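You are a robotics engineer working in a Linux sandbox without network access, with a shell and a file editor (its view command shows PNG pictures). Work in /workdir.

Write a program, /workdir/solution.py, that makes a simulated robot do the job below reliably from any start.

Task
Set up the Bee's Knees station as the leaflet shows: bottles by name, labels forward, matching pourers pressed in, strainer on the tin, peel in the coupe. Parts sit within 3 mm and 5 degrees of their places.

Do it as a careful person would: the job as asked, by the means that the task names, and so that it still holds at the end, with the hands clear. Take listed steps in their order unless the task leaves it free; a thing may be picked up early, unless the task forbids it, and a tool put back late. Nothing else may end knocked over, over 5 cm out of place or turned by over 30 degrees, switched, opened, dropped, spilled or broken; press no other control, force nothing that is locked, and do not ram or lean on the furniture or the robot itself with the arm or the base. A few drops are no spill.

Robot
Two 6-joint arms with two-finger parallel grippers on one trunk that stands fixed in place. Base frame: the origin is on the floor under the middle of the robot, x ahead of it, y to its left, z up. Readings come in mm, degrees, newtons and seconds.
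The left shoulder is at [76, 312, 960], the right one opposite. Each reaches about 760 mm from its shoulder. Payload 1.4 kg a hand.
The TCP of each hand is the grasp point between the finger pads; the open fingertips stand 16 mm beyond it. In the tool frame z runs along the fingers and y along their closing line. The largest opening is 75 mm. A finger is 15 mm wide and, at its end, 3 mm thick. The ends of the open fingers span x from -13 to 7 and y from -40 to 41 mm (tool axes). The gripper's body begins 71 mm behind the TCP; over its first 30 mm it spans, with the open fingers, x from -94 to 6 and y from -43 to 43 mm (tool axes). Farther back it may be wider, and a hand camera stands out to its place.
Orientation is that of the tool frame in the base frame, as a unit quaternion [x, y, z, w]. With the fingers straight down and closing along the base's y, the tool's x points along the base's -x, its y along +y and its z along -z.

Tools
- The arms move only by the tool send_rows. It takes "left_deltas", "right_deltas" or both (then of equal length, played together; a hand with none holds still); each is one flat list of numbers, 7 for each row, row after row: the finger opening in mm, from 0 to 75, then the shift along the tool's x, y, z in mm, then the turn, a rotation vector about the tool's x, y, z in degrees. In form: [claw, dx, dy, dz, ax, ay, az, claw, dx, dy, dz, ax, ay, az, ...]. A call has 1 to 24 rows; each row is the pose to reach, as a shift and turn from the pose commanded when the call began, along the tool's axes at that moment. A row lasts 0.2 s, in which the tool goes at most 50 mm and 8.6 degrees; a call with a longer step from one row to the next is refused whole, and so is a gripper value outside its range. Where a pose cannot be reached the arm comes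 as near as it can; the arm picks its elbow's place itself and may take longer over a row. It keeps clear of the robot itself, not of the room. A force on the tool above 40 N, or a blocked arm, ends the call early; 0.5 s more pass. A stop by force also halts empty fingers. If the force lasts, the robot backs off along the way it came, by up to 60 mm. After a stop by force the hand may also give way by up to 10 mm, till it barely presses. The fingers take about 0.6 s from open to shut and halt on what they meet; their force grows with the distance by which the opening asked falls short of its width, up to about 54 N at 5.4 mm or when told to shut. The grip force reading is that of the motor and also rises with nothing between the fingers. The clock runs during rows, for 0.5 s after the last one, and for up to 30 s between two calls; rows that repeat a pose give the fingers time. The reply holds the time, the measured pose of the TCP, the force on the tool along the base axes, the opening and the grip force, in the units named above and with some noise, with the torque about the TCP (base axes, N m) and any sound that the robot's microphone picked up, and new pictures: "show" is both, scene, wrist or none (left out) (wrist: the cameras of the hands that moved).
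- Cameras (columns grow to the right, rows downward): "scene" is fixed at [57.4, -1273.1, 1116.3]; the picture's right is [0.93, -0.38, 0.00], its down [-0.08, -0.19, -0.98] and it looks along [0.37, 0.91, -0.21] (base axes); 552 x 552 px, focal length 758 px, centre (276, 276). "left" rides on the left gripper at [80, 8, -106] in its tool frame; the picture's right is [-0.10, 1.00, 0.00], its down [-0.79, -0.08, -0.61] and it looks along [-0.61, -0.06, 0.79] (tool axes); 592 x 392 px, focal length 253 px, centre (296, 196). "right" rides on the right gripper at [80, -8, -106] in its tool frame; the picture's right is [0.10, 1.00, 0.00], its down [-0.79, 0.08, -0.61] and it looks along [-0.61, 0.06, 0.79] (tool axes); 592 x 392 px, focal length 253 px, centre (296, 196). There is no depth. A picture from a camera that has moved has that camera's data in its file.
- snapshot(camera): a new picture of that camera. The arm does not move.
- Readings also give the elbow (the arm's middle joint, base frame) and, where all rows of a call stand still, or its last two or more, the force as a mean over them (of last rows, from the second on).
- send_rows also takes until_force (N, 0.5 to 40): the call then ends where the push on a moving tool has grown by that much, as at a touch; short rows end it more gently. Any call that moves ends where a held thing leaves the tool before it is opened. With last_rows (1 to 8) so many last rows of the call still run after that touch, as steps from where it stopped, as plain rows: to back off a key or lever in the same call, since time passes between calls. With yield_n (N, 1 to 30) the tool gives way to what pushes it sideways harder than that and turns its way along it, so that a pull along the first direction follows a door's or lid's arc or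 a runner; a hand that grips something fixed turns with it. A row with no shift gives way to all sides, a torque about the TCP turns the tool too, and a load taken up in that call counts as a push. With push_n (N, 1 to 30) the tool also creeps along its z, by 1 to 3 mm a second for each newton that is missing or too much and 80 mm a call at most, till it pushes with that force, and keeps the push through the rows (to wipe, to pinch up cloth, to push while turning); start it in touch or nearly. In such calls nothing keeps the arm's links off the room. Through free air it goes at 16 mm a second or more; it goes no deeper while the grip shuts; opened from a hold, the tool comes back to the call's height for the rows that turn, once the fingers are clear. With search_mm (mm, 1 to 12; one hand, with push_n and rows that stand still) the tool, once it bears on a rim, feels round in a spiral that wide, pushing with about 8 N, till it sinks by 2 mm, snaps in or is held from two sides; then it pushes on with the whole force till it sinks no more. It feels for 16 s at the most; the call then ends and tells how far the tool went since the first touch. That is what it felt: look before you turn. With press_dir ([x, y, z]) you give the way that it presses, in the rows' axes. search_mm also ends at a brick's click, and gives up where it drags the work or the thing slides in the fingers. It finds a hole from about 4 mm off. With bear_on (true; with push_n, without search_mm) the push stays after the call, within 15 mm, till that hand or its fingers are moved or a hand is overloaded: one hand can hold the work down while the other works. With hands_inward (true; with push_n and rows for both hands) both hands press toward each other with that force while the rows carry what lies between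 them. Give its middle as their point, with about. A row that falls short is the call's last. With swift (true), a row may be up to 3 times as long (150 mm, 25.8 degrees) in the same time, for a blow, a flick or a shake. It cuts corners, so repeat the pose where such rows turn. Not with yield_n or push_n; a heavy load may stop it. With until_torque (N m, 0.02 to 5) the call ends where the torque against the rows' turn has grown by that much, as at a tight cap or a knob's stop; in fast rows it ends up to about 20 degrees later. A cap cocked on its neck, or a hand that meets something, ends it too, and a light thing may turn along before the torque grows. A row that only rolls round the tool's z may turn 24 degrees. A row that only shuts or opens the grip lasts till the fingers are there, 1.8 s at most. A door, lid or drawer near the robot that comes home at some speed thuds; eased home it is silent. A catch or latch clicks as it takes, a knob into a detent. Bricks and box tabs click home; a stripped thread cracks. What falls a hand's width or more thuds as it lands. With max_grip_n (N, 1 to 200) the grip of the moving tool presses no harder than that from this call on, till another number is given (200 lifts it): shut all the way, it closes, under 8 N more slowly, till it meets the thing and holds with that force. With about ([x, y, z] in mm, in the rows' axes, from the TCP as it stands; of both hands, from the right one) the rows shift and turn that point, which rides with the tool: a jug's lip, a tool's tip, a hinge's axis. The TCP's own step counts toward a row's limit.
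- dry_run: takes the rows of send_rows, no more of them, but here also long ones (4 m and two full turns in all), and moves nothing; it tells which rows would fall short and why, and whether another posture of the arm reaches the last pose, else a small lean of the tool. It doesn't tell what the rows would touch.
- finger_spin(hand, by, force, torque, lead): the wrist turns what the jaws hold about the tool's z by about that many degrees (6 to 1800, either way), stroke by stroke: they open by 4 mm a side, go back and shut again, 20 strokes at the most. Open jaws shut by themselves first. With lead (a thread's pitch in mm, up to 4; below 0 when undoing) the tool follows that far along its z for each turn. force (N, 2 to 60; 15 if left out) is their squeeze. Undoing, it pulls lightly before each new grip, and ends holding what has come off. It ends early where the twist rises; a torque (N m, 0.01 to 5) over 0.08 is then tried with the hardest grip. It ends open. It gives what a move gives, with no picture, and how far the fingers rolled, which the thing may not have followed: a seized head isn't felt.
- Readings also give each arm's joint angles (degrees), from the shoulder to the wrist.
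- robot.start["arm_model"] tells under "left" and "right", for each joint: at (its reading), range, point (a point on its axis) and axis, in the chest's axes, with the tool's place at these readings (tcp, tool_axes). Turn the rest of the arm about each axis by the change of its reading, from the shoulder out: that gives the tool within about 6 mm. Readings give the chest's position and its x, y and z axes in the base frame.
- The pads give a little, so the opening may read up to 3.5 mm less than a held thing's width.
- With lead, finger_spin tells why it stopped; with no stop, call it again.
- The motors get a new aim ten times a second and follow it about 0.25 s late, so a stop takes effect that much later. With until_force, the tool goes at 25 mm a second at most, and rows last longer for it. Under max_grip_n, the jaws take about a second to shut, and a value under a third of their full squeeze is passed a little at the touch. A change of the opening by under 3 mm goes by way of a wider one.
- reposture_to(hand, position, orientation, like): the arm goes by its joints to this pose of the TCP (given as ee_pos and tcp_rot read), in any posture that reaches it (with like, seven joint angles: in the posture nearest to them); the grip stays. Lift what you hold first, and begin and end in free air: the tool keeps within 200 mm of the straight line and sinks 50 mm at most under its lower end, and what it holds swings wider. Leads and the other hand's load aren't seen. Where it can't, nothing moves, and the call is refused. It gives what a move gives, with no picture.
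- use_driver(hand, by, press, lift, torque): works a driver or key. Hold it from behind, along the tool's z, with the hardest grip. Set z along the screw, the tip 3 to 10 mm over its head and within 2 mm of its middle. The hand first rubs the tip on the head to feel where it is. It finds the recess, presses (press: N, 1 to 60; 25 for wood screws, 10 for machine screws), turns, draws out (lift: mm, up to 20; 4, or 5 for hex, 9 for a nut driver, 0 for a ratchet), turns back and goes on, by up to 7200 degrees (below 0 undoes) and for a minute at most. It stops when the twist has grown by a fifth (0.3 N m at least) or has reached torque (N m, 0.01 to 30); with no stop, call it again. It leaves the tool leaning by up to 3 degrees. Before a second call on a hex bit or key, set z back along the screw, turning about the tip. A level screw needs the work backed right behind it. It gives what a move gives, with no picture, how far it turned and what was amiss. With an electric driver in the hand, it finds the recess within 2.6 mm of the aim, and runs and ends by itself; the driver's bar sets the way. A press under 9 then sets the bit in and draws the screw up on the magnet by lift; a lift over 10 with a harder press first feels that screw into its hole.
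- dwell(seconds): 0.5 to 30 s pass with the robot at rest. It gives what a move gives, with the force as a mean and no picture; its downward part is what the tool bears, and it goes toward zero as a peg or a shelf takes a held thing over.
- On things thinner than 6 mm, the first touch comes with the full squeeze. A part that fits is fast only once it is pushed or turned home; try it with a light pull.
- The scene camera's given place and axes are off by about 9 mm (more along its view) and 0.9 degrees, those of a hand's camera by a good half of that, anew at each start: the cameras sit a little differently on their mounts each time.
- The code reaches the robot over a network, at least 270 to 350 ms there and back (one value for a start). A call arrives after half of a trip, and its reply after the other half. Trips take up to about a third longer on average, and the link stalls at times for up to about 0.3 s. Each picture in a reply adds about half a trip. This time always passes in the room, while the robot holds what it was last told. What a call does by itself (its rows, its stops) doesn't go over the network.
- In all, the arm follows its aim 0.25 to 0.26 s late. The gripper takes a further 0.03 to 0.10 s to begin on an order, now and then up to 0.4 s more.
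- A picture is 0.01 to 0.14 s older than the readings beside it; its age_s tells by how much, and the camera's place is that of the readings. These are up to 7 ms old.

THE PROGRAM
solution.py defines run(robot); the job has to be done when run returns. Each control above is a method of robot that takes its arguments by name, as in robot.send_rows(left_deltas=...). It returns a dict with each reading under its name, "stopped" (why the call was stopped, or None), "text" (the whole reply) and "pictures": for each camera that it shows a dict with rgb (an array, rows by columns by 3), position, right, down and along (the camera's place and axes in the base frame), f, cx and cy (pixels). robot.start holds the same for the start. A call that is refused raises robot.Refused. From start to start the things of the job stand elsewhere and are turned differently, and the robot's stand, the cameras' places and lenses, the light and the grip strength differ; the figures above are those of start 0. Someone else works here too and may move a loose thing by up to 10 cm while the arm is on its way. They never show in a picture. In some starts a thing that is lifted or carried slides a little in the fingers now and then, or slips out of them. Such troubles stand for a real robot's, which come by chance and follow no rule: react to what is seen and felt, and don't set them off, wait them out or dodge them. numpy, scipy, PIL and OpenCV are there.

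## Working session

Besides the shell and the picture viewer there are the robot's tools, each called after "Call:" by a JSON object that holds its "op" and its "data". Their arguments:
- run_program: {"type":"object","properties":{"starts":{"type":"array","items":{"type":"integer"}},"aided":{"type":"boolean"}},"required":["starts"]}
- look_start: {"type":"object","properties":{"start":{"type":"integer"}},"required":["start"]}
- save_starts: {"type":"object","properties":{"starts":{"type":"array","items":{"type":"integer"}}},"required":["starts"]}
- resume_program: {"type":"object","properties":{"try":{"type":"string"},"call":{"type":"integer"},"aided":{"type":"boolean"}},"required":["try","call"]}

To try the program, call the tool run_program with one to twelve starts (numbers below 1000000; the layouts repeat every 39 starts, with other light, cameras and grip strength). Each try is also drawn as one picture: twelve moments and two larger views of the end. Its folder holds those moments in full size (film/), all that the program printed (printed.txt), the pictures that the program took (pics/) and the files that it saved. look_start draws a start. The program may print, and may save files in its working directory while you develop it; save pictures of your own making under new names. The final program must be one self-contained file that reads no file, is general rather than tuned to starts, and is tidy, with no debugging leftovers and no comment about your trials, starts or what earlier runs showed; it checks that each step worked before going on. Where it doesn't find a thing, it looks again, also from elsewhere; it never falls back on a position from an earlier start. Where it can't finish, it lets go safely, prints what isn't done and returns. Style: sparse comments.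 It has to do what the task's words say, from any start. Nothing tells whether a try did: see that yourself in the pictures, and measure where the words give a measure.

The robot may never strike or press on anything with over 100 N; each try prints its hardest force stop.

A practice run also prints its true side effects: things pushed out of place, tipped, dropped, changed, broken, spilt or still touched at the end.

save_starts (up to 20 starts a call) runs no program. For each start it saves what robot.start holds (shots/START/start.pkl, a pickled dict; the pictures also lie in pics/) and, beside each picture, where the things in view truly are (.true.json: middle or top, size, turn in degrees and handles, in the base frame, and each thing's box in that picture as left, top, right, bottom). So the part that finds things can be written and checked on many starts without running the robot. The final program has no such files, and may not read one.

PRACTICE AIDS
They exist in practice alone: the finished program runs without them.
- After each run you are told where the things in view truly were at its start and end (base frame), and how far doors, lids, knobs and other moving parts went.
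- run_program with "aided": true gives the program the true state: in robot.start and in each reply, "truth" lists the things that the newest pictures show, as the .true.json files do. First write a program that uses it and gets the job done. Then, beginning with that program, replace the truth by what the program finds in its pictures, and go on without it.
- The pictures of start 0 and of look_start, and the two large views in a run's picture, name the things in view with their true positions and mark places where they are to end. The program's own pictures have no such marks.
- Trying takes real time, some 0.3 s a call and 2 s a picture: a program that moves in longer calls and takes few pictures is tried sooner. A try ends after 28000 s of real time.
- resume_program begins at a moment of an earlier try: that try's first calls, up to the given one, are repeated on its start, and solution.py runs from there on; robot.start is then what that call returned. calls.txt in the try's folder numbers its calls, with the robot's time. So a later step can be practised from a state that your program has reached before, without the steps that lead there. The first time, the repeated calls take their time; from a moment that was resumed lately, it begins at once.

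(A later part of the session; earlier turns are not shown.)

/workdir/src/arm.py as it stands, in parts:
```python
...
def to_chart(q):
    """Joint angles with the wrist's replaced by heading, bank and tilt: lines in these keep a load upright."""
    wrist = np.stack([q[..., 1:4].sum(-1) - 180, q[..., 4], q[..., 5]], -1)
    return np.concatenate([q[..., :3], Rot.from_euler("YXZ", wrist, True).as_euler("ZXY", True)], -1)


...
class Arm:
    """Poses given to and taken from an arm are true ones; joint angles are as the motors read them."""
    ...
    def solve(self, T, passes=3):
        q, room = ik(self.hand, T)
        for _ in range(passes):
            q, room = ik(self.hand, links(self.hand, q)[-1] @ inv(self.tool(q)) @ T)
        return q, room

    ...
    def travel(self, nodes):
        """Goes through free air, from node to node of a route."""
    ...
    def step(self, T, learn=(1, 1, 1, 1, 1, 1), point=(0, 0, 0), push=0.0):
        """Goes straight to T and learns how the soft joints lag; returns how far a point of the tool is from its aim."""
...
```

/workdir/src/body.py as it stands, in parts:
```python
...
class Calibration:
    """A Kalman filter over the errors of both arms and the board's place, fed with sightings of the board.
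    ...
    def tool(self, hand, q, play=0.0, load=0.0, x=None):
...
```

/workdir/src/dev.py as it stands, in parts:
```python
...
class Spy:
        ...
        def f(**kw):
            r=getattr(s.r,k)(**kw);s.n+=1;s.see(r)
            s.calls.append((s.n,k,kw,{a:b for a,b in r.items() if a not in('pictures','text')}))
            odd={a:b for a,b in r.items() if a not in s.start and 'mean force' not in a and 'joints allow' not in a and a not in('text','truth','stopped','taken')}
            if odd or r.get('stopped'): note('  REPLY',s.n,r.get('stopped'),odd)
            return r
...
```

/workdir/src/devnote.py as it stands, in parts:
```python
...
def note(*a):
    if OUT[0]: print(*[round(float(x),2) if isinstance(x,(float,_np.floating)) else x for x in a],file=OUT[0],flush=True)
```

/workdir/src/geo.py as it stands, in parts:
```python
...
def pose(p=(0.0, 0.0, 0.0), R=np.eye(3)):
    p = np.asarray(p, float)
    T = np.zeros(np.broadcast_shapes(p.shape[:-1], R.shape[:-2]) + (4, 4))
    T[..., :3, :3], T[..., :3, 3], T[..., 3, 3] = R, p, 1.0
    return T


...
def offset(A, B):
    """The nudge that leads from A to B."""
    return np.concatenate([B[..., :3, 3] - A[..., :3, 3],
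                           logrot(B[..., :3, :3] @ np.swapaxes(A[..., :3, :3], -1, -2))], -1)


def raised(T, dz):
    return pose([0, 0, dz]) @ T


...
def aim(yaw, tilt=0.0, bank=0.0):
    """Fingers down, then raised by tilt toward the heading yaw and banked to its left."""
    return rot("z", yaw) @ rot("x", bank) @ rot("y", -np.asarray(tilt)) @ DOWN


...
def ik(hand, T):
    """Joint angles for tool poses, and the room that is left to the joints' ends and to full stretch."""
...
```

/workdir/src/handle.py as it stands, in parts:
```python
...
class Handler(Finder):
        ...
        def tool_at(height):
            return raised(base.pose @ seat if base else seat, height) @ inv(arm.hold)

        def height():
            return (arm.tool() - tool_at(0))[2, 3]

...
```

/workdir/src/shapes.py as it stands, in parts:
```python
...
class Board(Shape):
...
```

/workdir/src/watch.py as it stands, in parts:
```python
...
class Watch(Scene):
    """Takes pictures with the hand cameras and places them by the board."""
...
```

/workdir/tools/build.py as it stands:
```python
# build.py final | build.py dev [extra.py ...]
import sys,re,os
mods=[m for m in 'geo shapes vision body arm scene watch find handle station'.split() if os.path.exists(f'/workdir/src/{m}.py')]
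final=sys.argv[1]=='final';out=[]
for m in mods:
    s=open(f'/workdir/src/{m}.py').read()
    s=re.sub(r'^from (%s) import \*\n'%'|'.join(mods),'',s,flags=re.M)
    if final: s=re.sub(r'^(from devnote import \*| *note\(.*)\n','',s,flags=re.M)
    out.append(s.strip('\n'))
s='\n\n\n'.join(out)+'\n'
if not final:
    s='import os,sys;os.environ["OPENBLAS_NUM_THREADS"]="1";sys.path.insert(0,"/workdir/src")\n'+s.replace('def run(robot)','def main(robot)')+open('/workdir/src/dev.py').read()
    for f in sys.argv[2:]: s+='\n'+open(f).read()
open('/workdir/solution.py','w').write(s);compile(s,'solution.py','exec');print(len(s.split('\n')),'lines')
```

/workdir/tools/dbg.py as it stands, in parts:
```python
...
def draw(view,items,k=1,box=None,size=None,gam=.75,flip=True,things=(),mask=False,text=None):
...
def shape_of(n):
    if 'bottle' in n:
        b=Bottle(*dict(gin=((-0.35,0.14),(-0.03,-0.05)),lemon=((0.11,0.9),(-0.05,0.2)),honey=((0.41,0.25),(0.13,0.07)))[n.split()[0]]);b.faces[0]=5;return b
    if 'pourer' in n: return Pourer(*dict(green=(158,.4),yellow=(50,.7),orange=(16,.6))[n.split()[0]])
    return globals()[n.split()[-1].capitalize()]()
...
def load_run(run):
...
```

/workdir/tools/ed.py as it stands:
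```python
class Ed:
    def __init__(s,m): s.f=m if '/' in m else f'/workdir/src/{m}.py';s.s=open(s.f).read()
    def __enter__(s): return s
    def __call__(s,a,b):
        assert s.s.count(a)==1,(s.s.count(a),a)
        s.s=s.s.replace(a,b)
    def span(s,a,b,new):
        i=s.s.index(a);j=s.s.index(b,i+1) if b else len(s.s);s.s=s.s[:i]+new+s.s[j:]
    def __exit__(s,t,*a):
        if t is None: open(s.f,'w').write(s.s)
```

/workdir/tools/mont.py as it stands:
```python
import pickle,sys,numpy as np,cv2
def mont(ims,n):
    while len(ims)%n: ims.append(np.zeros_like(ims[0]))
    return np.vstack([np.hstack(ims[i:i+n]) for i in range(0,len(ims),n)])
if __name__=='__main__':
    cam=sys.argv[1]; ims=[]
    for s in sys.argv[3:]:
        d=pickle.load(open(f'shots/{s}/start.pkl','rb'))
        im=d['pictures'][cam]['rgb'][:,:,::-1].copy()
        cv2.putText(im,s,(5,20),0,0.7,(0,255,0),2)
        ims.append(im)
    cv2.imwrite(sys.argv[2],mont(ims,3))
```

```bash
cd /workdir && python - <<'EOF'
import sys;sys.path.insert(0,'/workdir/tools')
from ed import Ed
with Ed('dev') as e:
    e('''    Watch.register=register
''','''    Watch.register=register
    old_read=Arm.read
    def read(self,reply):
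        old_read(self,reply);JOINTS.append([self.robot.n,self.hand,self.q,self.command,self.load])
    Arm.read=read
    old_send=Arm.send
    def send(self,*a,**k):
        try: return old_send(self,*a,**k)
        finally: JOINTS[-1][3]=self.command
    Arm.send=send
''')
    e("VIEWS=[]\n","VIEWS=[];JOINTS=[]\n")
    e("    print('real'","    pickle.dump(JOINTS,open('joints.pkl','wb'))\n    print('real'")
    e("print(traceback.format_exc()[-400:])","print(traceback.format_exc()[-90:])")
with Ed('arm') as e:
    e("[80.0, 80.0, 80.0, 40.0, 10.0, 10.0]","[80.0, 70.0, 95.0, 10.0, 10.0, 10.0]")
    e("-2.0, 2.0)","-3.0, 3.0)")
EOF
cat > tools/jd.py <<'EOF'
# joint-level listing: jd.py run hand from to
import sys;sys.path.insert(0,'/workdir/tools')
from dbg import *
run,hand,a,b=sys.argv[1:];last=lc=0
for n,h,q,c,load in pickle.load(open(f'/workdir/runs/{run}/joints.pkl','rb')):
    if h!=hand: continue
    qc=ik(h,c)[0]
    if int(a)<=n<=int(b): print(n,'dq',*['%5.2f'%v for v in q-last],' c-q',*['%5.2f'%v for v in qc-q])
    last,lc=q,qc
EOF
cat > /tmp/x.py <<'EOF'
def main(robot):
    arm=Arm(robot,'right',Calibration());arm.claw=30
    q=arm.solve(pose([480,-150,1000],aim(10,35)))[0]
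    arm.travel(to_chart(np.array([arm.q,q])))
    for k in range(4): arm.read(robot.dwell(seconds=0.5))
    for d in np.r_[0:1.01:.1,.9:-.61:-.1]: arm.send([q+d])
    for k in range(3): arm.read(robot.dwell(seconds=1))
    for base in (0.5,-0.5,0):
        arm.send([q+base+a for a in (1,1,-.8,-.8,.6,.6,-.45,-.45,.3,.3,-.15,-.15,0)])
EOF
python tools/build.py dev /tmp/x.py
```

```text
1853 lines
```

Call:
{"op": "run_program", "data": {"starts": [0], "aided": true}}

```text
start 0: the program ran to its end; ended at 53 s after 38 calls; force stops 0; side effects: none; picture: runs/019_start0/film.png
truly, at the start (base frame, mm): station board middle [480.0, -45.0, 752.0], turned -90.0 degrees; gin service bottle middle [663.0, 230.0, 825.0], turned -99.0 degrees; lemon service bottle middle [571.0, 263.0, 825.0], turned 102.0 degrees; honey service bottle middle [546.0, 166.0, 825.0], turned 88.0 degrees; gold shaking tin middle [691.0, -406.0, 800.0], turned -167.0 degrees; gold strainer middle [477.0, -365.0, 746.0], turned -180.0 degrees; gold jigger middle [565.0, 383.0, 786.0], turned 145.0 degrees; service coupe middle [449.0, 294.0, 799.0], turned 175.0 degrees; lemon peel curl middle [420.0, -489.0, 752.0], turned -67.0 degrees; green pourer middle [502.0, -263.0, 788.0], turned -85.0 degrees; yellow pourer middle [432.0, -269.0, 788.0], turned -85.0 degrees; orange pourer middle [572.0, -257.0, 788.0], turned -85.0 degrees; pourer holder middle [502.0, -264.0, 752.0], turned -85.0 degrees; sugar lump middle [430.0, 593.0, 752.0], turned -75.0 degrees; sugar lump middle [430.0, 627.0, 752.0], turned -105.0 degrees; sugar dish middle [430.0, 610.0, 744.0], turned -90.0 degrees
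truly, at the end (base frame, mm): station board middle [480.0, -45.0, 752.0], turned -90.0 degrees; gin service bottle middle [663.0, 230.0, 825.0], turned -99.0 degrees; lemon service bottle middle [571.0, 263.0, 825.0], turned 102.0 degrees; honey service bottle middle [546.0, 166.0, 825.0], turned 88.0 degrees; gold shaking tin middle [691.0, -406.0, 800.0], turned -167.0 degrees; gold strainer middle [477.0, -365.0, 746.0], turned -180.0 degrees; gold jigger middle [565.0, 383.0, 786.0], turned 145.0 degrees; service coupe middle [449.0, 294.0, 799.0], turned 175.0 degrees; lemon peel curl middle [420.0, -489.0, 752.0], turned -67.0 degrees; green pourer middle [502.0, -263.0, 788.0], turned -85.0 degrees; yellow pourer middle [432.0, -269.0, 788.0], turned -85.0 degrees; orange pourer middle [572.0, -257.0, 788.0], turned -85.0 degrees; pourer holder middle [502.0, -264.0, 752.0], turned -85.0 degrees; station leaflet middle [721.0, -40.0, 873.0], turned -90.0 degrees; sugar lump middle [430.0, 593.0, 752.0], turned -75.0 degrees; sugar lump middle [430.0, 627.0, 752.0], turned -105.0 degrees
real 18 cpu 1 calls 38 pics 0
```

```bash
cd /workdir && python tools/jd.py 019_start0 right 0 100
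```

```text
1 dq 20.82 17.02 84.92 43.28 -5.86 -9.12  c-q  0.12 -0.51 -0.08 -0.18 -0.14 -0.08
2 dq  0.00  0.00  0.00  0.00  0.00  0.00  c-q  0.12 -0.51 -0.08 -0.18 -0.14 -0.08
3 dq -0.01 -0.01 -0.01  0.02  0.01  0.01  c-q  0.14 -0.50 -0.06 -0.20 -0.14 -0.09
4 dq  0.00  0.00  0.00  0.00  0.00  0.00  c-q  0.14 -0.50 -0.06 -0.20 -0.14 -0.09
5 dq  0.00  0.00 -0.02  0.02  0.00  0.00  c-q  0.14 -0.50 -0.04 -0.22 -0.14 -0.09
6 dq  0.00  0.00 -0.02  0.02  0.00  0.00  c-q  0.14 -0.50 -0.02 -0.24 -0.14 -0.09
7 dq  0.14 -0.10  0.27 -0.27 -0.22 -0.06  c-q  0.09 -0.30 -0.19  0.13  0.17  0.07
8 dq  0.16  0.05 -0.28  0.46  0.18  0.12  c-q  0.04 -0.26  0.19 -0.22  0.10  0.04
9 dq  0.15  0.02  0.01 -0.03 -0.01  0.10  c-q -0.01 -0.18  0.28 -0.10  0.21  0.05
10 dq -0.05 -0.09  0.31  0.02  0.46  0.02  c-q  0.14  0.01  0.07 -0.01 -0.15  0.13
11 dq  0.29  0.01  0.10 -0.04 -0.24  0.26  c-q -0.05  0.10  0.07  0.13  0.19 -0.03
12 dq -0.20  0.06  0.13  0.26  0.19 -0.01  c-q  0.26  0.14  0.04 -0.03  0.10  0.08
13 dq  0.12  0.05  0.08  0.01  0.41  0.11  c-q  0.24  0.20  0.06  0.06 -0.21  0.07
14 dq  0.20  0.13 -0.05  0.06 -0.09  0.18  c-q  0.13  0.16  0.21  0.10 -0.02 -0.00
15 dq -0.05  0.01  0.21 -0.01  0.26  0.19  c-q  0.29  0.25  0.10  0.21 -0.17 -0.09
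16 dq  0.14  0.08  0.10  0.17 -0.04  0.09  c-q  0.24  0.27  0.10  0.14 -0.03 -0.08
17 dq  0.02 -0.10  0.44 -0.55 -0.10 -0.10  c-q  0.12  0.27 -0.45  0.59 -0.04 -0.08
18 dq -0.16  0.06 -0.20  0.27  0.11  0.10  c-q  0.18  0.11 -0.35  0.22 -0.25 -0.29
19 dq  0.20 -0.05 -0.05 -0.05 -0.55 -0.26  c-q -0.12  0.06 -0.40  0.17  0.20 -0.13
20 dq -0.17 -0.13 -0.21 -0.19  0.13 -0.07  c-q -0.05  0.09 -0.29  0.27 -0.03 -0.16
21 dq -0.08  0.15 -0.29  0.29 -0.07 -0.04  c-q -0.08 -0.17 -0.11 -0.13 -0.06 -0.22
22 dq -0.07 -0.06  0.04 -0.26  0.05 -0.04  c-q -0.11 -0.21 -0.25  0.04 -0.22 -0.28
23 dq -0.12  0.01 -0.15  0.03 -0.06 -0.21  c-q -0.09 -0.33 -0.20 -0.09 -0.25 -0.16
24 dq -0.08  0.01 -0.56  0.19 -0.10 -0.10  c-q -0.11 -0.44  0.26 -0.38 -0.25 -0.17
25 dq -0.18 -0.13  0.24 -0.36  0.09 -0.07  c-q -0.03 -0.42 -0.08 -0.11 -0.44 -0.20
26 dq -0.01 -0.39  0.05 -0.33 -0.30  0.04  c-q -0.12 -0.12 -0.23  0.12 -0.24 -0.34
27 dq -0.12  0.11 -0.22  0.13 -0.10 -0.08  c-q -0.10 -0.34 -0.11 -0.10 -0.23 -0.35
28 dq  0.01 -0.04 -0.47  0.14 -0.09 -0.31  c-q -0.21 -0.40  0.27 -0.34 -0.25 -0.14
29 dq -0.13 -0.06  0.04 -0.09 -0.02 -0.10  c-q -0.18 -0.43  0.13 -0.35 -0.32 -0.15
30 dq -0.09 -0.13 -0.07 -0.29 -0.58 -0.28  c-q -0.19 -0.41  0.09 -0.16  0.15  0.04
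31 dq -0.15  0.08 -0.06 -0.04  0.09  0.12  c-q -0.14 -0.59  0.05 -0.23 -0.03 -0.18
32 dq -0.06 -0.13 -0.08 -0.00 -0.09 -0.14  c-q -0.19 -0.56  0.03 -0.32 -0.04 -0.14
33 dq -0.01 -0.01 -0.04  0.04  0.01  0.01  c-q -0.17 -0.55  0.07 -0.37 -0.05 -0.15
34 dq -0.01  0.02 -0.05  0.03  0.00  0.00  c-q -0.17 -0.58  0.12 -0.39 -0.05 -0.15
35 dq -0.01 -0.01 -0.01  0.02  0.01  0.01  c-q -0.15 -0.57  0.13 -0.41 -0.06 -0.16
36 dq  1.03  0.64  1.30  0.68  0.94  0.86  c-q -0.09 -0.11 -0.06  0.01  0.10  0.07
37 dq -1.12 -0.96 -1.05 -0.88 -0.87 -0.89  c-q  0.04 -0.14 -0.01 -0.11 -0.03 -0.04
38 dq  0.53  0.37  0.55  0.48  0.41  0.55  c-q  0.01 -0.01 -0.06 -0.10  0.07 -0.08
```

```bash
cd /workdir && cat > /tmp/x.py <<'EOF'
def main(robot):
    arm=Arm(robot,'right',Calibration());arm.claw=30
    T=pose([480,-150,1020],aim(10,35));q=arm.solve(T)[0]
    arm.travel(to_chart(np.array([arm.q,q])))
    def series(name,f,n=10,dz=-2):
        nonlocal T;M=[]
        for k in range(n):
            T=raised(T,dz);arm.send(f(arm.solve(T)[0]));M.append(offset(T,arm.tool()))
        M=np.array(M)[3:];note(name,'mean',M.mean(0),'sd',np.round(M.std(0)*10))
    series('still',lambda q:[q],dz=0)
    series('one',lambda q:[q],14)
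    series('four',lambda q:[q]*4,14)
    B=np.array([.2,.5,.4,.35,.3,.3])
    series('dither',lambda q:[q+a*B for a in (1.5,-1.3,1.1,-.9,.7,-.5,0)],12,2)
    series('dither2',lambda q:[q+a*B for a in np.repeat((1.5,-1.3,1.1,-.9,.7,-.5,0),2)],12,2)
    series('dither3',lambda q:[q+a*B for a in (1,-1,1,-1,1,-1,.7,-.7,0)],12,-2)
    series('dither4',lambda q:[q+a*B for a in (2,-2,2,-2,1.5,-1.2,.7,0)],12,-2)
    series('dither5',lambda q:[q+a*B*(1,1,-1,1,1,1) for a in (2,-2,2,-2,1.5,-1.2,.7,0)],12,2)
    note(robot.send_rows(right_deltas=[30,0,0,1,0,0,0])['text'])
EOF
python tools/build.py dev /tmp/x.py
```

```text
1863 lines
```

Call:
{"op": "run_program", "data": {"starts": [0,5], "aided": true}}

```text
start 0: the program ran to its end; ended at 214 s after 100 calls; force stops 0; side effects: none; picture: runs/020_start0/film.png
truly, at the start (base frame, mm): station board middle [480.0, -45.0, 752.0], turned -90.0 degrees; gin service bottle middle [663.0, 230.0, 825.0], turned -99.0 degrees; lemon service bottle middle [571.0, 263.0, 825.0], turned 102.0 degrees; honey service bottle middle [546.0, 166.0, 825.0], turned 88.0 degrees; gold shaking tin middle [691.0, -406.0, 800.0], turned -167.0 degrees; gold strainer middle [477.0, -365.0, 746.0], turned -180.0 degrees; gold jigger middle [565.0, 383.0, 786.0], turned 145.0 degrees; service coupe middle [449.0, 294.0, 799.0], turned 175.0 degrees; lemon peel curl middle [420.0, -489.0, 752.0], turned -67.0 degrees; green pourer middle [502.0, -263.0, 788.0], turned -85.0 degrees; yellow pourer middle [432.0, -269.0, 788.0], turned -85.0 degrees; orange pourer middle [572.0, -257.0, 788.0], turned -85.0 degrees; pourer holder middle [502.0, -264.0, 752.0], turned -85.0 degrees; sugar lump middle [430.0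, 593.0, 752.0], turned -75.0 degrees; sugar lump middle [430.0, 627.0, 752.0], turned -105.0 degrees; sugar dish middle [430.0, 610.0, 744.0], turned -90.0 degrees
truly, at the end (base frame, mm): station board middle [480.0, -45.0, 752.0], turned -90.0 degrees; gin service bottle middle [663.0, 230.0, 825.0], turned -99.0 degrees; lemon service bottle middle [571.0, 263.0, 825.0], turned 102.0 degrees; honey service bottle middle [546.0, 166.0, 825.0], turned 88.0 degrees; gold shaking tin middle [691.0, -406.0, 800.0], turned -167.0 degrees; gold strainer middle [477.0, -365.0, 746.0], turned -180.0 degrees; gold jigger middle [565.0, 383.0, 786.0], turned 145.0 degrees; service coupe middle [449.0, 294.0, 799.0], turned 175.0 degrees; lemon peel curl middle [420.0, -489.0, 752.0], turned -67.0 degrees; green pourer middle [502.0, -263.0, 788.0], turned -85.0 degrees; yellow pourer middle [432.0, -269.0, 788.0], turned -85.0 degrees; orange pourer middle [572.0, -257.0, 788.0], turned -85.0 degrees; pourer holder middle [502.0, -264.0, 752.0], turned -85.0 degrees; station leaflet middle [721.0, -40.0, 873.0], turned -90.0 degrees; sugar lump middle [430.0, 593.0, 752.0], turned -75.0 degrees; sugar lump middle [430.0, 627.0, 752.0], turned -105.0 degrees
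real 85 cpu 1 calls 100 pics 0

start 5: the program ran to its end; ended at 217 s after 100 calls; force stops 0; side effects: none; picture: runs/020_start5/film.png
truly, at the start (base frame, mm): station board middle [497.0, -100.0, 752.0], turned -95.0 degrees; gin service bottle middle [678.0, 170.0, 825.0], turned -97.0 degrees; lemon service bottle middle [654.0, 285.0, 825.0], turned 99.0 degrees; honey service bottle middle [530.0, 129.0, 825.0], turned 78.0 degrees; gold shaking tin middle [674.0, -475.0, 800.0], turned -54.0 degrees; gold strainer middle [459.0, -409.0, 746.0], turned 180.0 degrees; gold jigger middle [419.0, 188.0, 786.0], turned 102.0 degrees; service coupe middle [468.0, 311.0, 799.0], turned 49.0 degrees; lemon peel curl middle [403.0, -511.0, 752.0], turned -71.0 degrees; green pourer middle [500.0, -309.0, 788.0], turned -90.0 degrees; yellow pourer middle [387.0, -292.0, 782.0], turned -180.0 degrees; orange pourer middle [706.0, -363.0, 782.0], turned 70.0 degrees; pourer holder middle [500.0, -310.0, 752.0], turned -90.0 degrees; peel dish middle [405.0, -510.0, 744.0], turned -91.0 degrees; station leaflet middle [734.0, -100.0, 873.0], turned -90.0 degrees
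truly, at the end (base frame, mm): station board middle [497.0, -100.0, 752.0], turned -95.0 degrees; gin service bottle middle [678.0, 170.0, 825.0], turned -97.0 degrees; lemon service bottle middle [654.0, 285.0, 825.0], turned 99.0 degrees; honey service bottle middle [530.0, 129.0, 825.0], turned 78.0 degrees; gold shaking tin middle [674.0, -475.0, 800.0], turned -54.0 degrees; gold strainer middle [459.0, -409.0, 746.0], turned 180.0 degrees; gold jigger middle [419.0, 188.0, 786.0], turned 102.0 degrees; service coupe middle [468.0, 311.0, 799.0], turned 49.0 degrees; lemon peel curl middle [403.0, -511.0, 752.0], turned -71.0 degrees; green pourer middle [500.0, -309.0, 788.0], turned -90.0 degrees; yellow pourer middle [387.0, -292.0, 782.0], turned -180.0 degrees; orange pourer middle [706.0, -363.0, 782.0], turned 70.0 degrees; pourer holder middle [500.0, -310.0, 752.0], turned -90.0 degrees; station leaflet middle [734.0, -100.0, 873.0], turned -90.0 degrees; peel dish middle [405.0, -510.0, 744.0], turned -91.0 degrees
real 85 cpu 1 calls 100 pics 0
```

```bash
cd /workdir && head -8 runs/020_start0/notes.txt; cut -c1-300 runs/020_start5/notes.txt | head -12
```

```text
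still mean [ 0.8 -0.4 -1.7 -0.1  0.2 -0.3] sd [0. 1. 1. 0. 0. 0.]
one mean [ 0.1 -0.  -0.7 -0.1  0.3 -0.2] sd [2. 3. 7. 1. 1. 0.]
four mean [-0.2  0.1  0.8 -0.   0.1 -0.1] sd [ 4.  2. 11.  1.  1.  1.]
dither mean [-0.3 -0.  -1.  -0.   0.1 -0. ] sd [7. 3. 8. 1. 1. 1.]
dither2 mean [ 0.1 -0.  -0.5  0.   0.  -0.1] sd [7. 6. 6. 1. 1. 1.]
dither3 mean [-0.1 -0.1 -0.9  0.  -0.  -0.1] sd [4. 4. 7. 1. 1. 1.]
dither4 mean [-0.6 -0.1 -0.3 -0.   0.1  0. ] sd [3. 5. 9. 1. 1. 2.]
dither5 mean [-0.5 -0.2 -0.8 -0.   0.   0. ] sd [4. 6. 8. 1. 1. 1.]
still mean [-1.1  1.1  0.2 -0.   0.   0.1] sd [0. 0. 0. 0. 0. 0.]
one mean [-0.3  0.4 -0.5 -0.1  0.2  0.1] sd [4. 5. 5. 0. 1. 0.]
four mean [-0.2  0.4 -0.3 -0.   0.   0.1] sd [5. 2. 8. 0. 1. 1.]
dither mean [-0.5  0.3 -0.7 -0.   0.1  0.1] sd [ 6.  3. 11.  1.  1.  1.]
dither2 mean [-0.1 -0.4 -0.5 -0.   0.   0. ] sd [6. 7. 9. 1. 2. 1.]
dither3 mean [ 0.3 -0.5 -0.   0.  -0.1  0. ] sd [7. 7. 8. 1. 1. 1.]
dither4 mean [-0.8 -0.  -0.2 -0.1  0.2  0.2] sd [ 7.  8. 12.  1.  1.  2.]
dither5 mean [-0.2 -0.5  0.1  0.   0.   0.1] sd [5. 7. 8. 1. 2. 1.]
clock: 216.4
left_ee_pos: [310.6, 125.7, 980.6]
left_tcp_rot: [-0.001, 1.0, 0.003, 0.0]
left_wrist_force: [0.1, 0.5, -0.4]
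```

```bash
cd /workdir && python - <<'EOF'
import sys;sys.path.insert(0,'/workdir/tools')
from ed import Ed
with Ed('shapes') as e: e("mass = 0.3","mass = 0.4")
with Ed('arm') as e: e("0.7 * (wanted","0.55 * (wanted")
with Ed('handle') as e:
    e('''        arm.load = 0.0
        arm.step(tool_at(height()), np.zeros(6))
''','''        arm.target = tool_at(height())
        for share in (0.6, 0.4, 0.0):
            arm.load, arm.lag = share * arm.load, share * arm.lag
            arm.step(arm.target, np.zeros(6))
''')
EOF
echo "STOP='honey bottle';RESUME='018_start0',104" > /tmp/x.py; python tools/build.py dev /tmp/x.py
```

```text
1847 lines
```

Call:
{"op": "resume_program", "data": {"try": "018_start0", "call": 104, "aided": true}}

```text
start 0: the program ran to its end; ended at 673 s after 236 calls; force stops 0; side effects: none; picture: runs/021_start0/film.png
truly, at the start (base frame, mm): station board middle [480.0, -45.0, 752.0], turned -90.0 degrees; gin service bottle middle [663.0, 230.0, 825.0], turned -99.0 degrees; lemon service bottle middle [571.0, 263.0, 825.0], turned 102.0 degrees; honey service bottle middle [546.0, 166.0, 825.0], turned 88.0 degrees; gold shaking tin middle [691.0, -406.0, 800.0], turned -167.0 degrees; gold strainer middle [477.0, -365.0, 746.0], turned -180.0 degrees; gold jigger middle [565.0, 383.0, 786.0], turned 145.0 degrees; service coupe middle [449.0, 294.0, 799.0], turned 175.0 degrees; lemon peel curl middle [420.0, -489.0, 752.0], turned -67.0 degrees; green pourer middle [502.0, -263.0, 788.0], turned -85.0 degrees; yellow pourer middle [432.0, -269.0, 788.0], turned -85.0 degrees; orange pourer middle [572.0, -257.0, 788.0], turned -85.0 degrees; pourer holder middle [502.0, -264.0, 752.0], turned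 -85.0 degrees; sugar lump middle [430.0, 593.0, 752.0], turned -75.0 degrees; sugar lump middle [430.0, 627.0, 752.0], turned -105.0 degrees; sugar dish middle [430.0, 610.0, 744.0], turned -90.0 degrees
truly, at the end (base frame, mm): station board middle [480.0, -45.0, 752.0], turned -90.0 degrees; gin service bottle middle [608.0, 115.0, 766.0], turned 1.0 degrees; lemon service bottle middle [571.0, 263.0, 825.0], turned 102.0 degrees; honey service bottle middle [546.0, 166.0, 825.0], turned 88.0 degrees; gold shaking tin middle [691.0, -406.0, 800.0], turned -167.0 degrees; gold strainer middle [477.0, -365.0, 746.0], turned -180.0 degrees; gold jigger middle [565.0, 383.0, 786.0], turned 145.0 degrees; service coupe middle [449.0, 294.0, 799.0], turned 175.0 degrees; lemon peel curl middle [420.0, -489.0, 752.0], turned -67.0 degrees; green pourer middle [502.0, -263.0, 788.0], turned -85.0 degrees; yellow pourer middle [432.0, -269.0, 788.0], turned -85.0 degrees; orange pourer middle [572.0, -257.0, 788.0], turned -85.0 degrees; peel dish middle [421.0, -488.0, 744.0], turned -87.0 degrees; sugar lump middle [430.0, 593.0, 752.0], turned -75.0 degrees
ing()[0].name} is not to be found")
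<run_path>.Trouble: the gin bottle is not to be found

real 252 cpu 31 calls 340 pics 56
```

```bash
cd /workdir && sed -n '/MOVE/,$p' runs/021_start0/notes.txt | cut -c1-170 | head -82
```

```text
MOVE gin bottle left [  1.   -5.6 154.3] 135.0 to [532.9  53.2 750. ] -89.6 True
  route left 24 3 4
  pic 119
  look left board 0.0 0.0 0.0 [ 0.  0.  0.  0.  0. -0.]
  refit gin bottle 58.2 0.41 0.33 [ 4.5 -1.4 -1.1 -0.3 -0.2  0.9] sd [0.6 0.4 0.3 0.2 0.3 0.9]
   step [640.2 234.9 937.1] miss [ 1.5  0.5 -1.4  0.  -0.1  0.3] lag [ 0.   0.2 -0.1 -0.1  0.1  0.1] push 0.0 [-8.9, 0.2, -1.7]
   step [648.2 235.  917.7] miss [ 1.   0.5 -1.9 -0.  -0.1  0.1] lag [ 0.   0.3 -0.1 -0.3  0.1  0.1] push 0.0 [-3.4, 0.2, -0.1]
  pic 123
  look left board 0.0 0.0 0.0 [ 0.  0.  0.  0.  0. -0.]
  refit gin bottle 66.2 0.44 0.39 [-1.3  0.5 -0.1  0.3  0.2 -0.1] sd [0.5 0.3 0.1 0.2 0.3 0.6]
   step [653.6 234.9 902.8] miss [ 0.7 -0.3  0.   0.3  0.  -0.1] lag [-0.   0.5 -0.4 -0.1  0.2  0. ] push 0.0 [-3.4, -0.1, 0.1]
   step [656.6 234.9 895.5] miss [ 0.4 -0.7  0.8 -0.  -0.1 -0.1] lag [-0.   0.5 -0.5 -0.1  0.2  0. ] push 0.0 [-2.9, 0.3, -1.0]
 gripped 29.8 28
   step [656.6 234.9 901.5] miss [-4.  -0.1  0.8  0.3  0.6 -0.3] lag [-0.1  0.2 -0.2  0.3  0.2 -0.2] push 0.0 [9.2, -1.1, -4.2]
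   step [656.6 234.9 909.5] miss [ 0.1 -0.1  4.2 -0.1 -0.3 -0.2] lag [-0.1 -0.1 -0.2  0.3  0.1 -0.3] push 0.0 [4.5, -0.6, -5.1]
   step [656.6 234.9 927.5] miss [-0.5  1.1  0.7  0.2  0.2  0.1] lag [-0.  -0.1 -0.4  0.6  0.2 -0.3] push 0.0 [-0.4, -0.4, -3.6]
  pic 131
  look left board 0.0 0.0 0.0 [ 0.  0.  0.  0.  0. -0.]
  refit gin bottle 85.8 0.4 0.38 [ 0.8  0.5  0.7 -0.  -0.3  0.2] sd [0.6 0.4 0.1 0.2 0.3 0.5]
  route left 16 4 98
   step [527.7  47.6 930.5] miss [ 0.8  2.4  0.8  0.5 -0.5  0.1] lag [-0.1 -0.2  0.4 -0.3  0.4 -0.1] push 0.0 [2.9, -2.0, -3.2]
   step [527.7  47.6 930.5] miss [ 1.8  3.7  1.7  0.6 -0.6  0.3] lag [-0.1 -0.4  0.6 -0.5  0.9 -0.2] push 0.0 [4.8, -2.7, -4.0]
   step [527.7  47.6 930.5] miss [ 1.4  2.8  1.6  0.5 -0.6  0.2] lag [-0.2 -0.6  1.  -0.7  1.4 -0.3] push 0.0 [0.1, -0.8, -3.7]
   step [527.7  47.6 930.5] miss [-0.1  0.2  0.9  0.2 -0.3 -0.1] lag [-0.3 -0.8  1.2 -0.9  1.6 -0.4] push 0.0 [2.0, -0.7, -4.6]
  route right 24 2 1
  pic 142
  look left board 0.0 0.0 0.0 [ 0.  0.  0.  0.  0. -0.]
  pic 144
  look right board 129.4 0.57 5.44 [-0.1 -1.   1.6  0.1  0.1 -0. ]
  refit gin bottle 145.2 0.34 0.3 [-8.2 -0.6  0.  -0.2  2.8 -0.6] sd [0.3 1.  0.4 0.3 0.2 0.5]
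   step [527.5  46.2 925.5] miss [-0.2 -4.6  0.3 -0.3 -0.2 -0.4] lag [-0.5 -0.8  1.2 -1.1  1.5 -0.3] push 0.0 [7.2, -5.6, -4.2]
   step [527.5  46.2 925.5] miss [ 2.8 -0.5  0.8  0.  -0.5  0.2] lag [-0.6 -0.8  1.2 -1.4  1.8 -0.3] push 0.0 [3.9, -3.3, -4.0]
   step [527.5  46.2 925.5] miss [ 2.8 -0.5  1.   0.  -0.5  0.3] lag [-0.6 -0.7  1.2 -1.6  2.  -0.2] push 0.0 [0.3, 0.7, -4.6]
   step [527.5  46.2 925.5] miss [ 0.2  2.6 -1.1  0.4 -0.1  0.1] lag [-0.6 -0.8  1.4 -1.8  2.2 -0.4] push 0.0 [0.3, 0.6, -3.2]
   step [527.5  46.2 925.5] miss [ 0.3  0.9  0.6  0.  -0.1  0.1] lag [-0.6 -0.8  1.5 -1.8  2.3 -0.4] push 0.0 [-5.6, 5.5, -5.0]
   step [527.5  46.2 925.5] miss [ 0.5  0.2  0.3 -0.1 -0.1  0.1] lag [-0.6 -0.9  1.5 -1.8  2.3 -0.3] push 0.0 [-0.5, 0.1, -4.5]
  pic 152
  look left board 0.0 0.0 0.0 [ 0.  0.  0.  0.  0. -0.]
  pic 154
  look right board 130.2 0.33 3.81 [ 0.8  0.2  1.3  0.2 -0.   0. ]
  refit gin bottle 146.4 0.45 0.35 [ 5.7  0.5  1.  -0.1 -2.6 -1.4] sd [0.6 0.8 0.6 0.2 0.2 0.4]
   step [528.9  45.4 921.8] miss [-3.   3.6 -6.6  0.3  1.2  0.4] lag [-0.4 -0.4  1.2 -1.3  2.1 -0.2] push 0.0 [-2.9, 1.1, -4.4]
   step [528.9  45.4 921.8] miss [ 0.   3.5 -2.6  0.1  0.4  0.3] lag [-0.1 -0.2  1.2 -1.2  2.  -0.2] push 0.0 [-7.2, 5.5, -5.5]
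   step [528.9  45.4 921.8] miss [ 0.6 -0.4 -0.7 -0.1 -0.1 -0.3] lag [-0.1 -0.3  1.5 -1.6  1.9 -0.3] push 0.0 [-3.6, 3.0, -5.0]
   step [528.9  45.4 921.8] miss [-1.3 -0.6 -1.1  0.  -0.   0. ] lag [-0.2 -0.4  1.7 -1.7  2.  -0.2] push 0.0 [1.0, -2.0, -3.1]
   step [528.9  45.4 921.8] miss [-0.8 -1.   0.4  0.  -0.   0. ] lag [-0.3 -0.4  1.7 -1.7  2.1 -0.1] push 0.0 [-1.1, 0.3, -3.0]
   step [528.9  45.4 921.8] miss [-0.5 -1.2  0.4  0.  -0.2 -0.1] lag [-0.5 -0.5  1.8 -1.8  2.2 -0.1] push 0.0 [-0.5, 0.0, -3.6]
   step [528.9  45.4 921.8] miss [-0.2 -0.4  0.4  0.1 -0.2 -0.2] lag [-0.5 -0.6  1.9 -1.9  2.3 -0.2] push 0.0 [-1.1, 2.0, -3.6]
   step [528.9  45.4 918.4] miss [-0.5  0.4 -1.9  0.2  0.  -0.2] lag [-0.6 -0.5  2.1 -2.1  2.3 -0.3] push 0.0 [6.9, -4.2, -2.2]
   step [528.9  45.4 915.4] miss [-2.1 -0.4 -3.9 -0.3  0.5  0. ] lag [-0.6 -0.5  2.1 -2.1  2.3 -0.3] push 0.0 [2.3, -0.9, 0.9]
   step [528.9  45.4 912.4] miss [-1.8  0.1 -6.6 -0.2  0.5  0.1] lag [-0.6 -0.5  2.1 -2.1  2.3 -0.3] push 0.0 [1.1, -0.8, -0.1]
   step [528.9  45.4 909.4] miss [-3.9  0.3 -9.3 -0.1  0.9  0.2] lag [-0.6 -0.5  2.1 -2.1  2.3 -0.3] push 0.0 [1.0, -1.7, 3.1]
   step [528.9  45.4 906.4] miss [ -4.6  -0.1 -12.3  -0.2   1.    0.1] lag [-0.6 -0.5  2.1 -2.1  2.3 -0.3] push 0.0 [2.0, -2.3, 1.7]
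   step [528.9  45.4 903.4] miss [ -6.3  -0.7 -15.7  -0.1   1.6   0. ] lag [-0.6 -0.5  2.1 -2.1  2.3 -0.3] push 0.0 [3.9, -4.3, 3.8]
   step [528.9  45.4 899.8] miss [ -7.2  -1.1 -18.3  -0.3   1.7   0. ] lag [-0.6 -0.5  2.1 -2.1  2.3 -0.3] push 0.0 [1.1, -1.1, 3.6]
 down 14.15
   step [528.9  45.4 917.9] miss [-0.7  1.5 -1.6 -0.2  0.4 -0. ] lag [-0.4 -0.3  1.3 -1.2  1.4 -0.2] push 0.0 [-3.5, 3.2, -3.6]
   step [528.9  45.4 917.9] miss [-1.5  0.7 -1.5  0.3  0.2  0. ] lag [-0.1 -0.1  0.5 -0.5  0.6 -0.1] push 0.0 [1.1, -1.4, 0.8]
   step [528.9  45.4 917.9] miss [-2.1  1.6 -1.5  0.6 -0.3  0. ] lag [-0. -0. -0.  0.  0. -0.] push 0.0 [-4.6, 2.5, -0.8]
  pic 174
  look right board 132.8 0.32 3.77 [ 0.8  0.1  1.2  0.2 -0.  -0. ]
  route right 24 2 1
   step [507.3  40.9 973.8] miss [-1.1 -0.6  7.   0.4 -2.   0.5] lag [-0.4 -0.7  0.7 -0.6  1.   0.2] push 0.0 [2.0, -0.6, -0.7]
  route left 24 3 5
  pic 181
  look left board 60.8 0.43 3.46 [ 2.1  0.5  1.1 -0.1 -0.2  0.1]
  route left 24 3 3
  pic 185
  look left board 48.6 0.42 5.89 [-3.5 -1.2  0.9 -0.1  0.3 -0.2]
  route left 24 3 11
  pic 189
  look left board 12.2 0.21 0.91 [ 0.6 -0.   0.2 -0.  -0.1  0. ]
  refit gin bottle 356.6 0.11 0.07 [ 0.9  0.6 -1.3 -1.3 -0.7 -0.1] sd [0.2 0.3 0.2 0.1 0.1 0.4]
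  route left 24 2 1
  route right 24 2 1
  pic 193
  look right board 0.0 0.0 0.0 [ 0.  0.  0.  0.  0. -0.]
  route right 24 2 1
  pic 196
  look right board 0.0 0.0 0.0 [ 0.  0.  0.  0.  0. -0.]
  route right 24 2 1
  pic 199
```

```bash
cd /workdir && python - <<'EOF'
import sys;sys.path.insert(0,'tools')
from dbg import *
V,calls=load_run('021_start0')
for n,k,kw,r in calls:
    if n in (132,133,134,137,150,160,176,177): print(n,k,r.get('left_joint angles'),r.get('left_ee_pos'))
ims=[]
for v in V:
    if v.n in (142,144,154,174): ims.append(draw(v,[(Board(),v.est['board']),(shape_of('gin bottle'),v.est['gin bottle'])],k=1.3,text=str(v.n)))
cv2.imwrite('v/a.png',mont(ims,2))
EOF
python tools/jd.py 021_start0 left 131 150
```

```text
132 send_rows [1.9, 50.4, 0.0, 27.0, 55.6, 92.1, 8.9] [655.2, 280.1, 1044.9]
133 send_rows [21.9, 43.8, 0.0, 43.5, 48.5, 94.4, 12.2] [600.8, 86.1, 1019.7]
134 send_rows [33.5, 35.7, 0.0, 73.8, 34.5, 114.1, 38.4] [531.0, 40.0, 936.8]
137 send_rows [33.5, 35.5, 0.0, 76.0, 32.2, 114.8, 38.3] [531.6, 42.4, 930.2]
150 send_rows [34.7, 34.0, 0.0, 80.9, 26.4, 117.9, 38.3] [529.7, 39.7, 926.3]
160 send_rows [34.1, 36.9, 0.0, 75.6, 32.1, 117.3, 40.4] [532.8, 41.5, 922.3]
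176 send_rows [33.8, 37.4, 0.0, 75.2, 32.5, 116.1, 40.5] [532.9, 41.1, 918.2]
177 send_rows [35.6, 33.7, 0.0, 69.6, 43.8, 116.4, 42.1] [510.2, 35.9, 966.4]
132 dq  4.72  4.14 -33.82 28.71  0.11  0.35  c-q  0.24 -1.45 -0.56 -3.11  0.15  0.09
133 dq -20.06 -6.52 16.42 -7.08  2.25  3.28  c-q -0.06 -2.27 -0.41 -3.36  0.40  0.11
134 dq -11.56 -8.12 30.41 -14.07 19.69 26.13  c-q -0.10 -1.79 -0.49 -2.70  1.33  0.06
135 dq -0.27 -0.16  1.87 -2.04  0.97  0.03  c-q -0.13 -2.07 -0.16 -3.22  1.52 -0.07
136 dq  0.21 -0.07  0.28 -0.23 -0.24 -0.01  c-q -0.20 -1.60 -1.16 -2.01  1.01 -0.08
137 dq  0.07  0.06 -0.14  0.11  0.05 -0.08  c-q -0.06 -1.85 -0.79 -2.31  1.51 -0.12
138 dq -0.13 -0.10  0.15 -0.12  0.57  0.05  c-q -0.02 -1.97 -0.62 -2.44  1.46 -0.24
141 dq  0.01 -0.02 -0.01  0.03 -0.01 -0.01  c-q -0.03 -1.95 -0.61 -2.47  1.46 -0.23
145 dq -0.75 -1.45  4.81 -5.45  2.64 -0.10  c-q -0.32 -1.89 -0.73 -2.77  1.29 -0.11
146 dq -0.29 -0.06  0.03  0.12 -0.52 -0.01  c-q -0.23 -1.49 -1.33 -2.46  1.11  0.03
147 dq  0.01 -0.00  0.05 -0.05 -0.01 -0.01  c-q -0.29 -1.46 -1.38 -2.67  1.38  0.09
148 dq -0.09  0.11 -0.45 -0.06  0.09  0.34  c-q -0.23 -1.54 -0.96 -2.85  1.57 -0.19
149 dq -0.07  0.08  0.29 -0.31  0.30 -0.27  c-q -0.18 -1.65 -1.02 -2.71  1.50 -0.06
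150 dq  0.00 -0.05  0.02  0.09  0.09 -0.02  c-q -0.15 -1.67 -0.98 -2.81  1.46 -0.02
```

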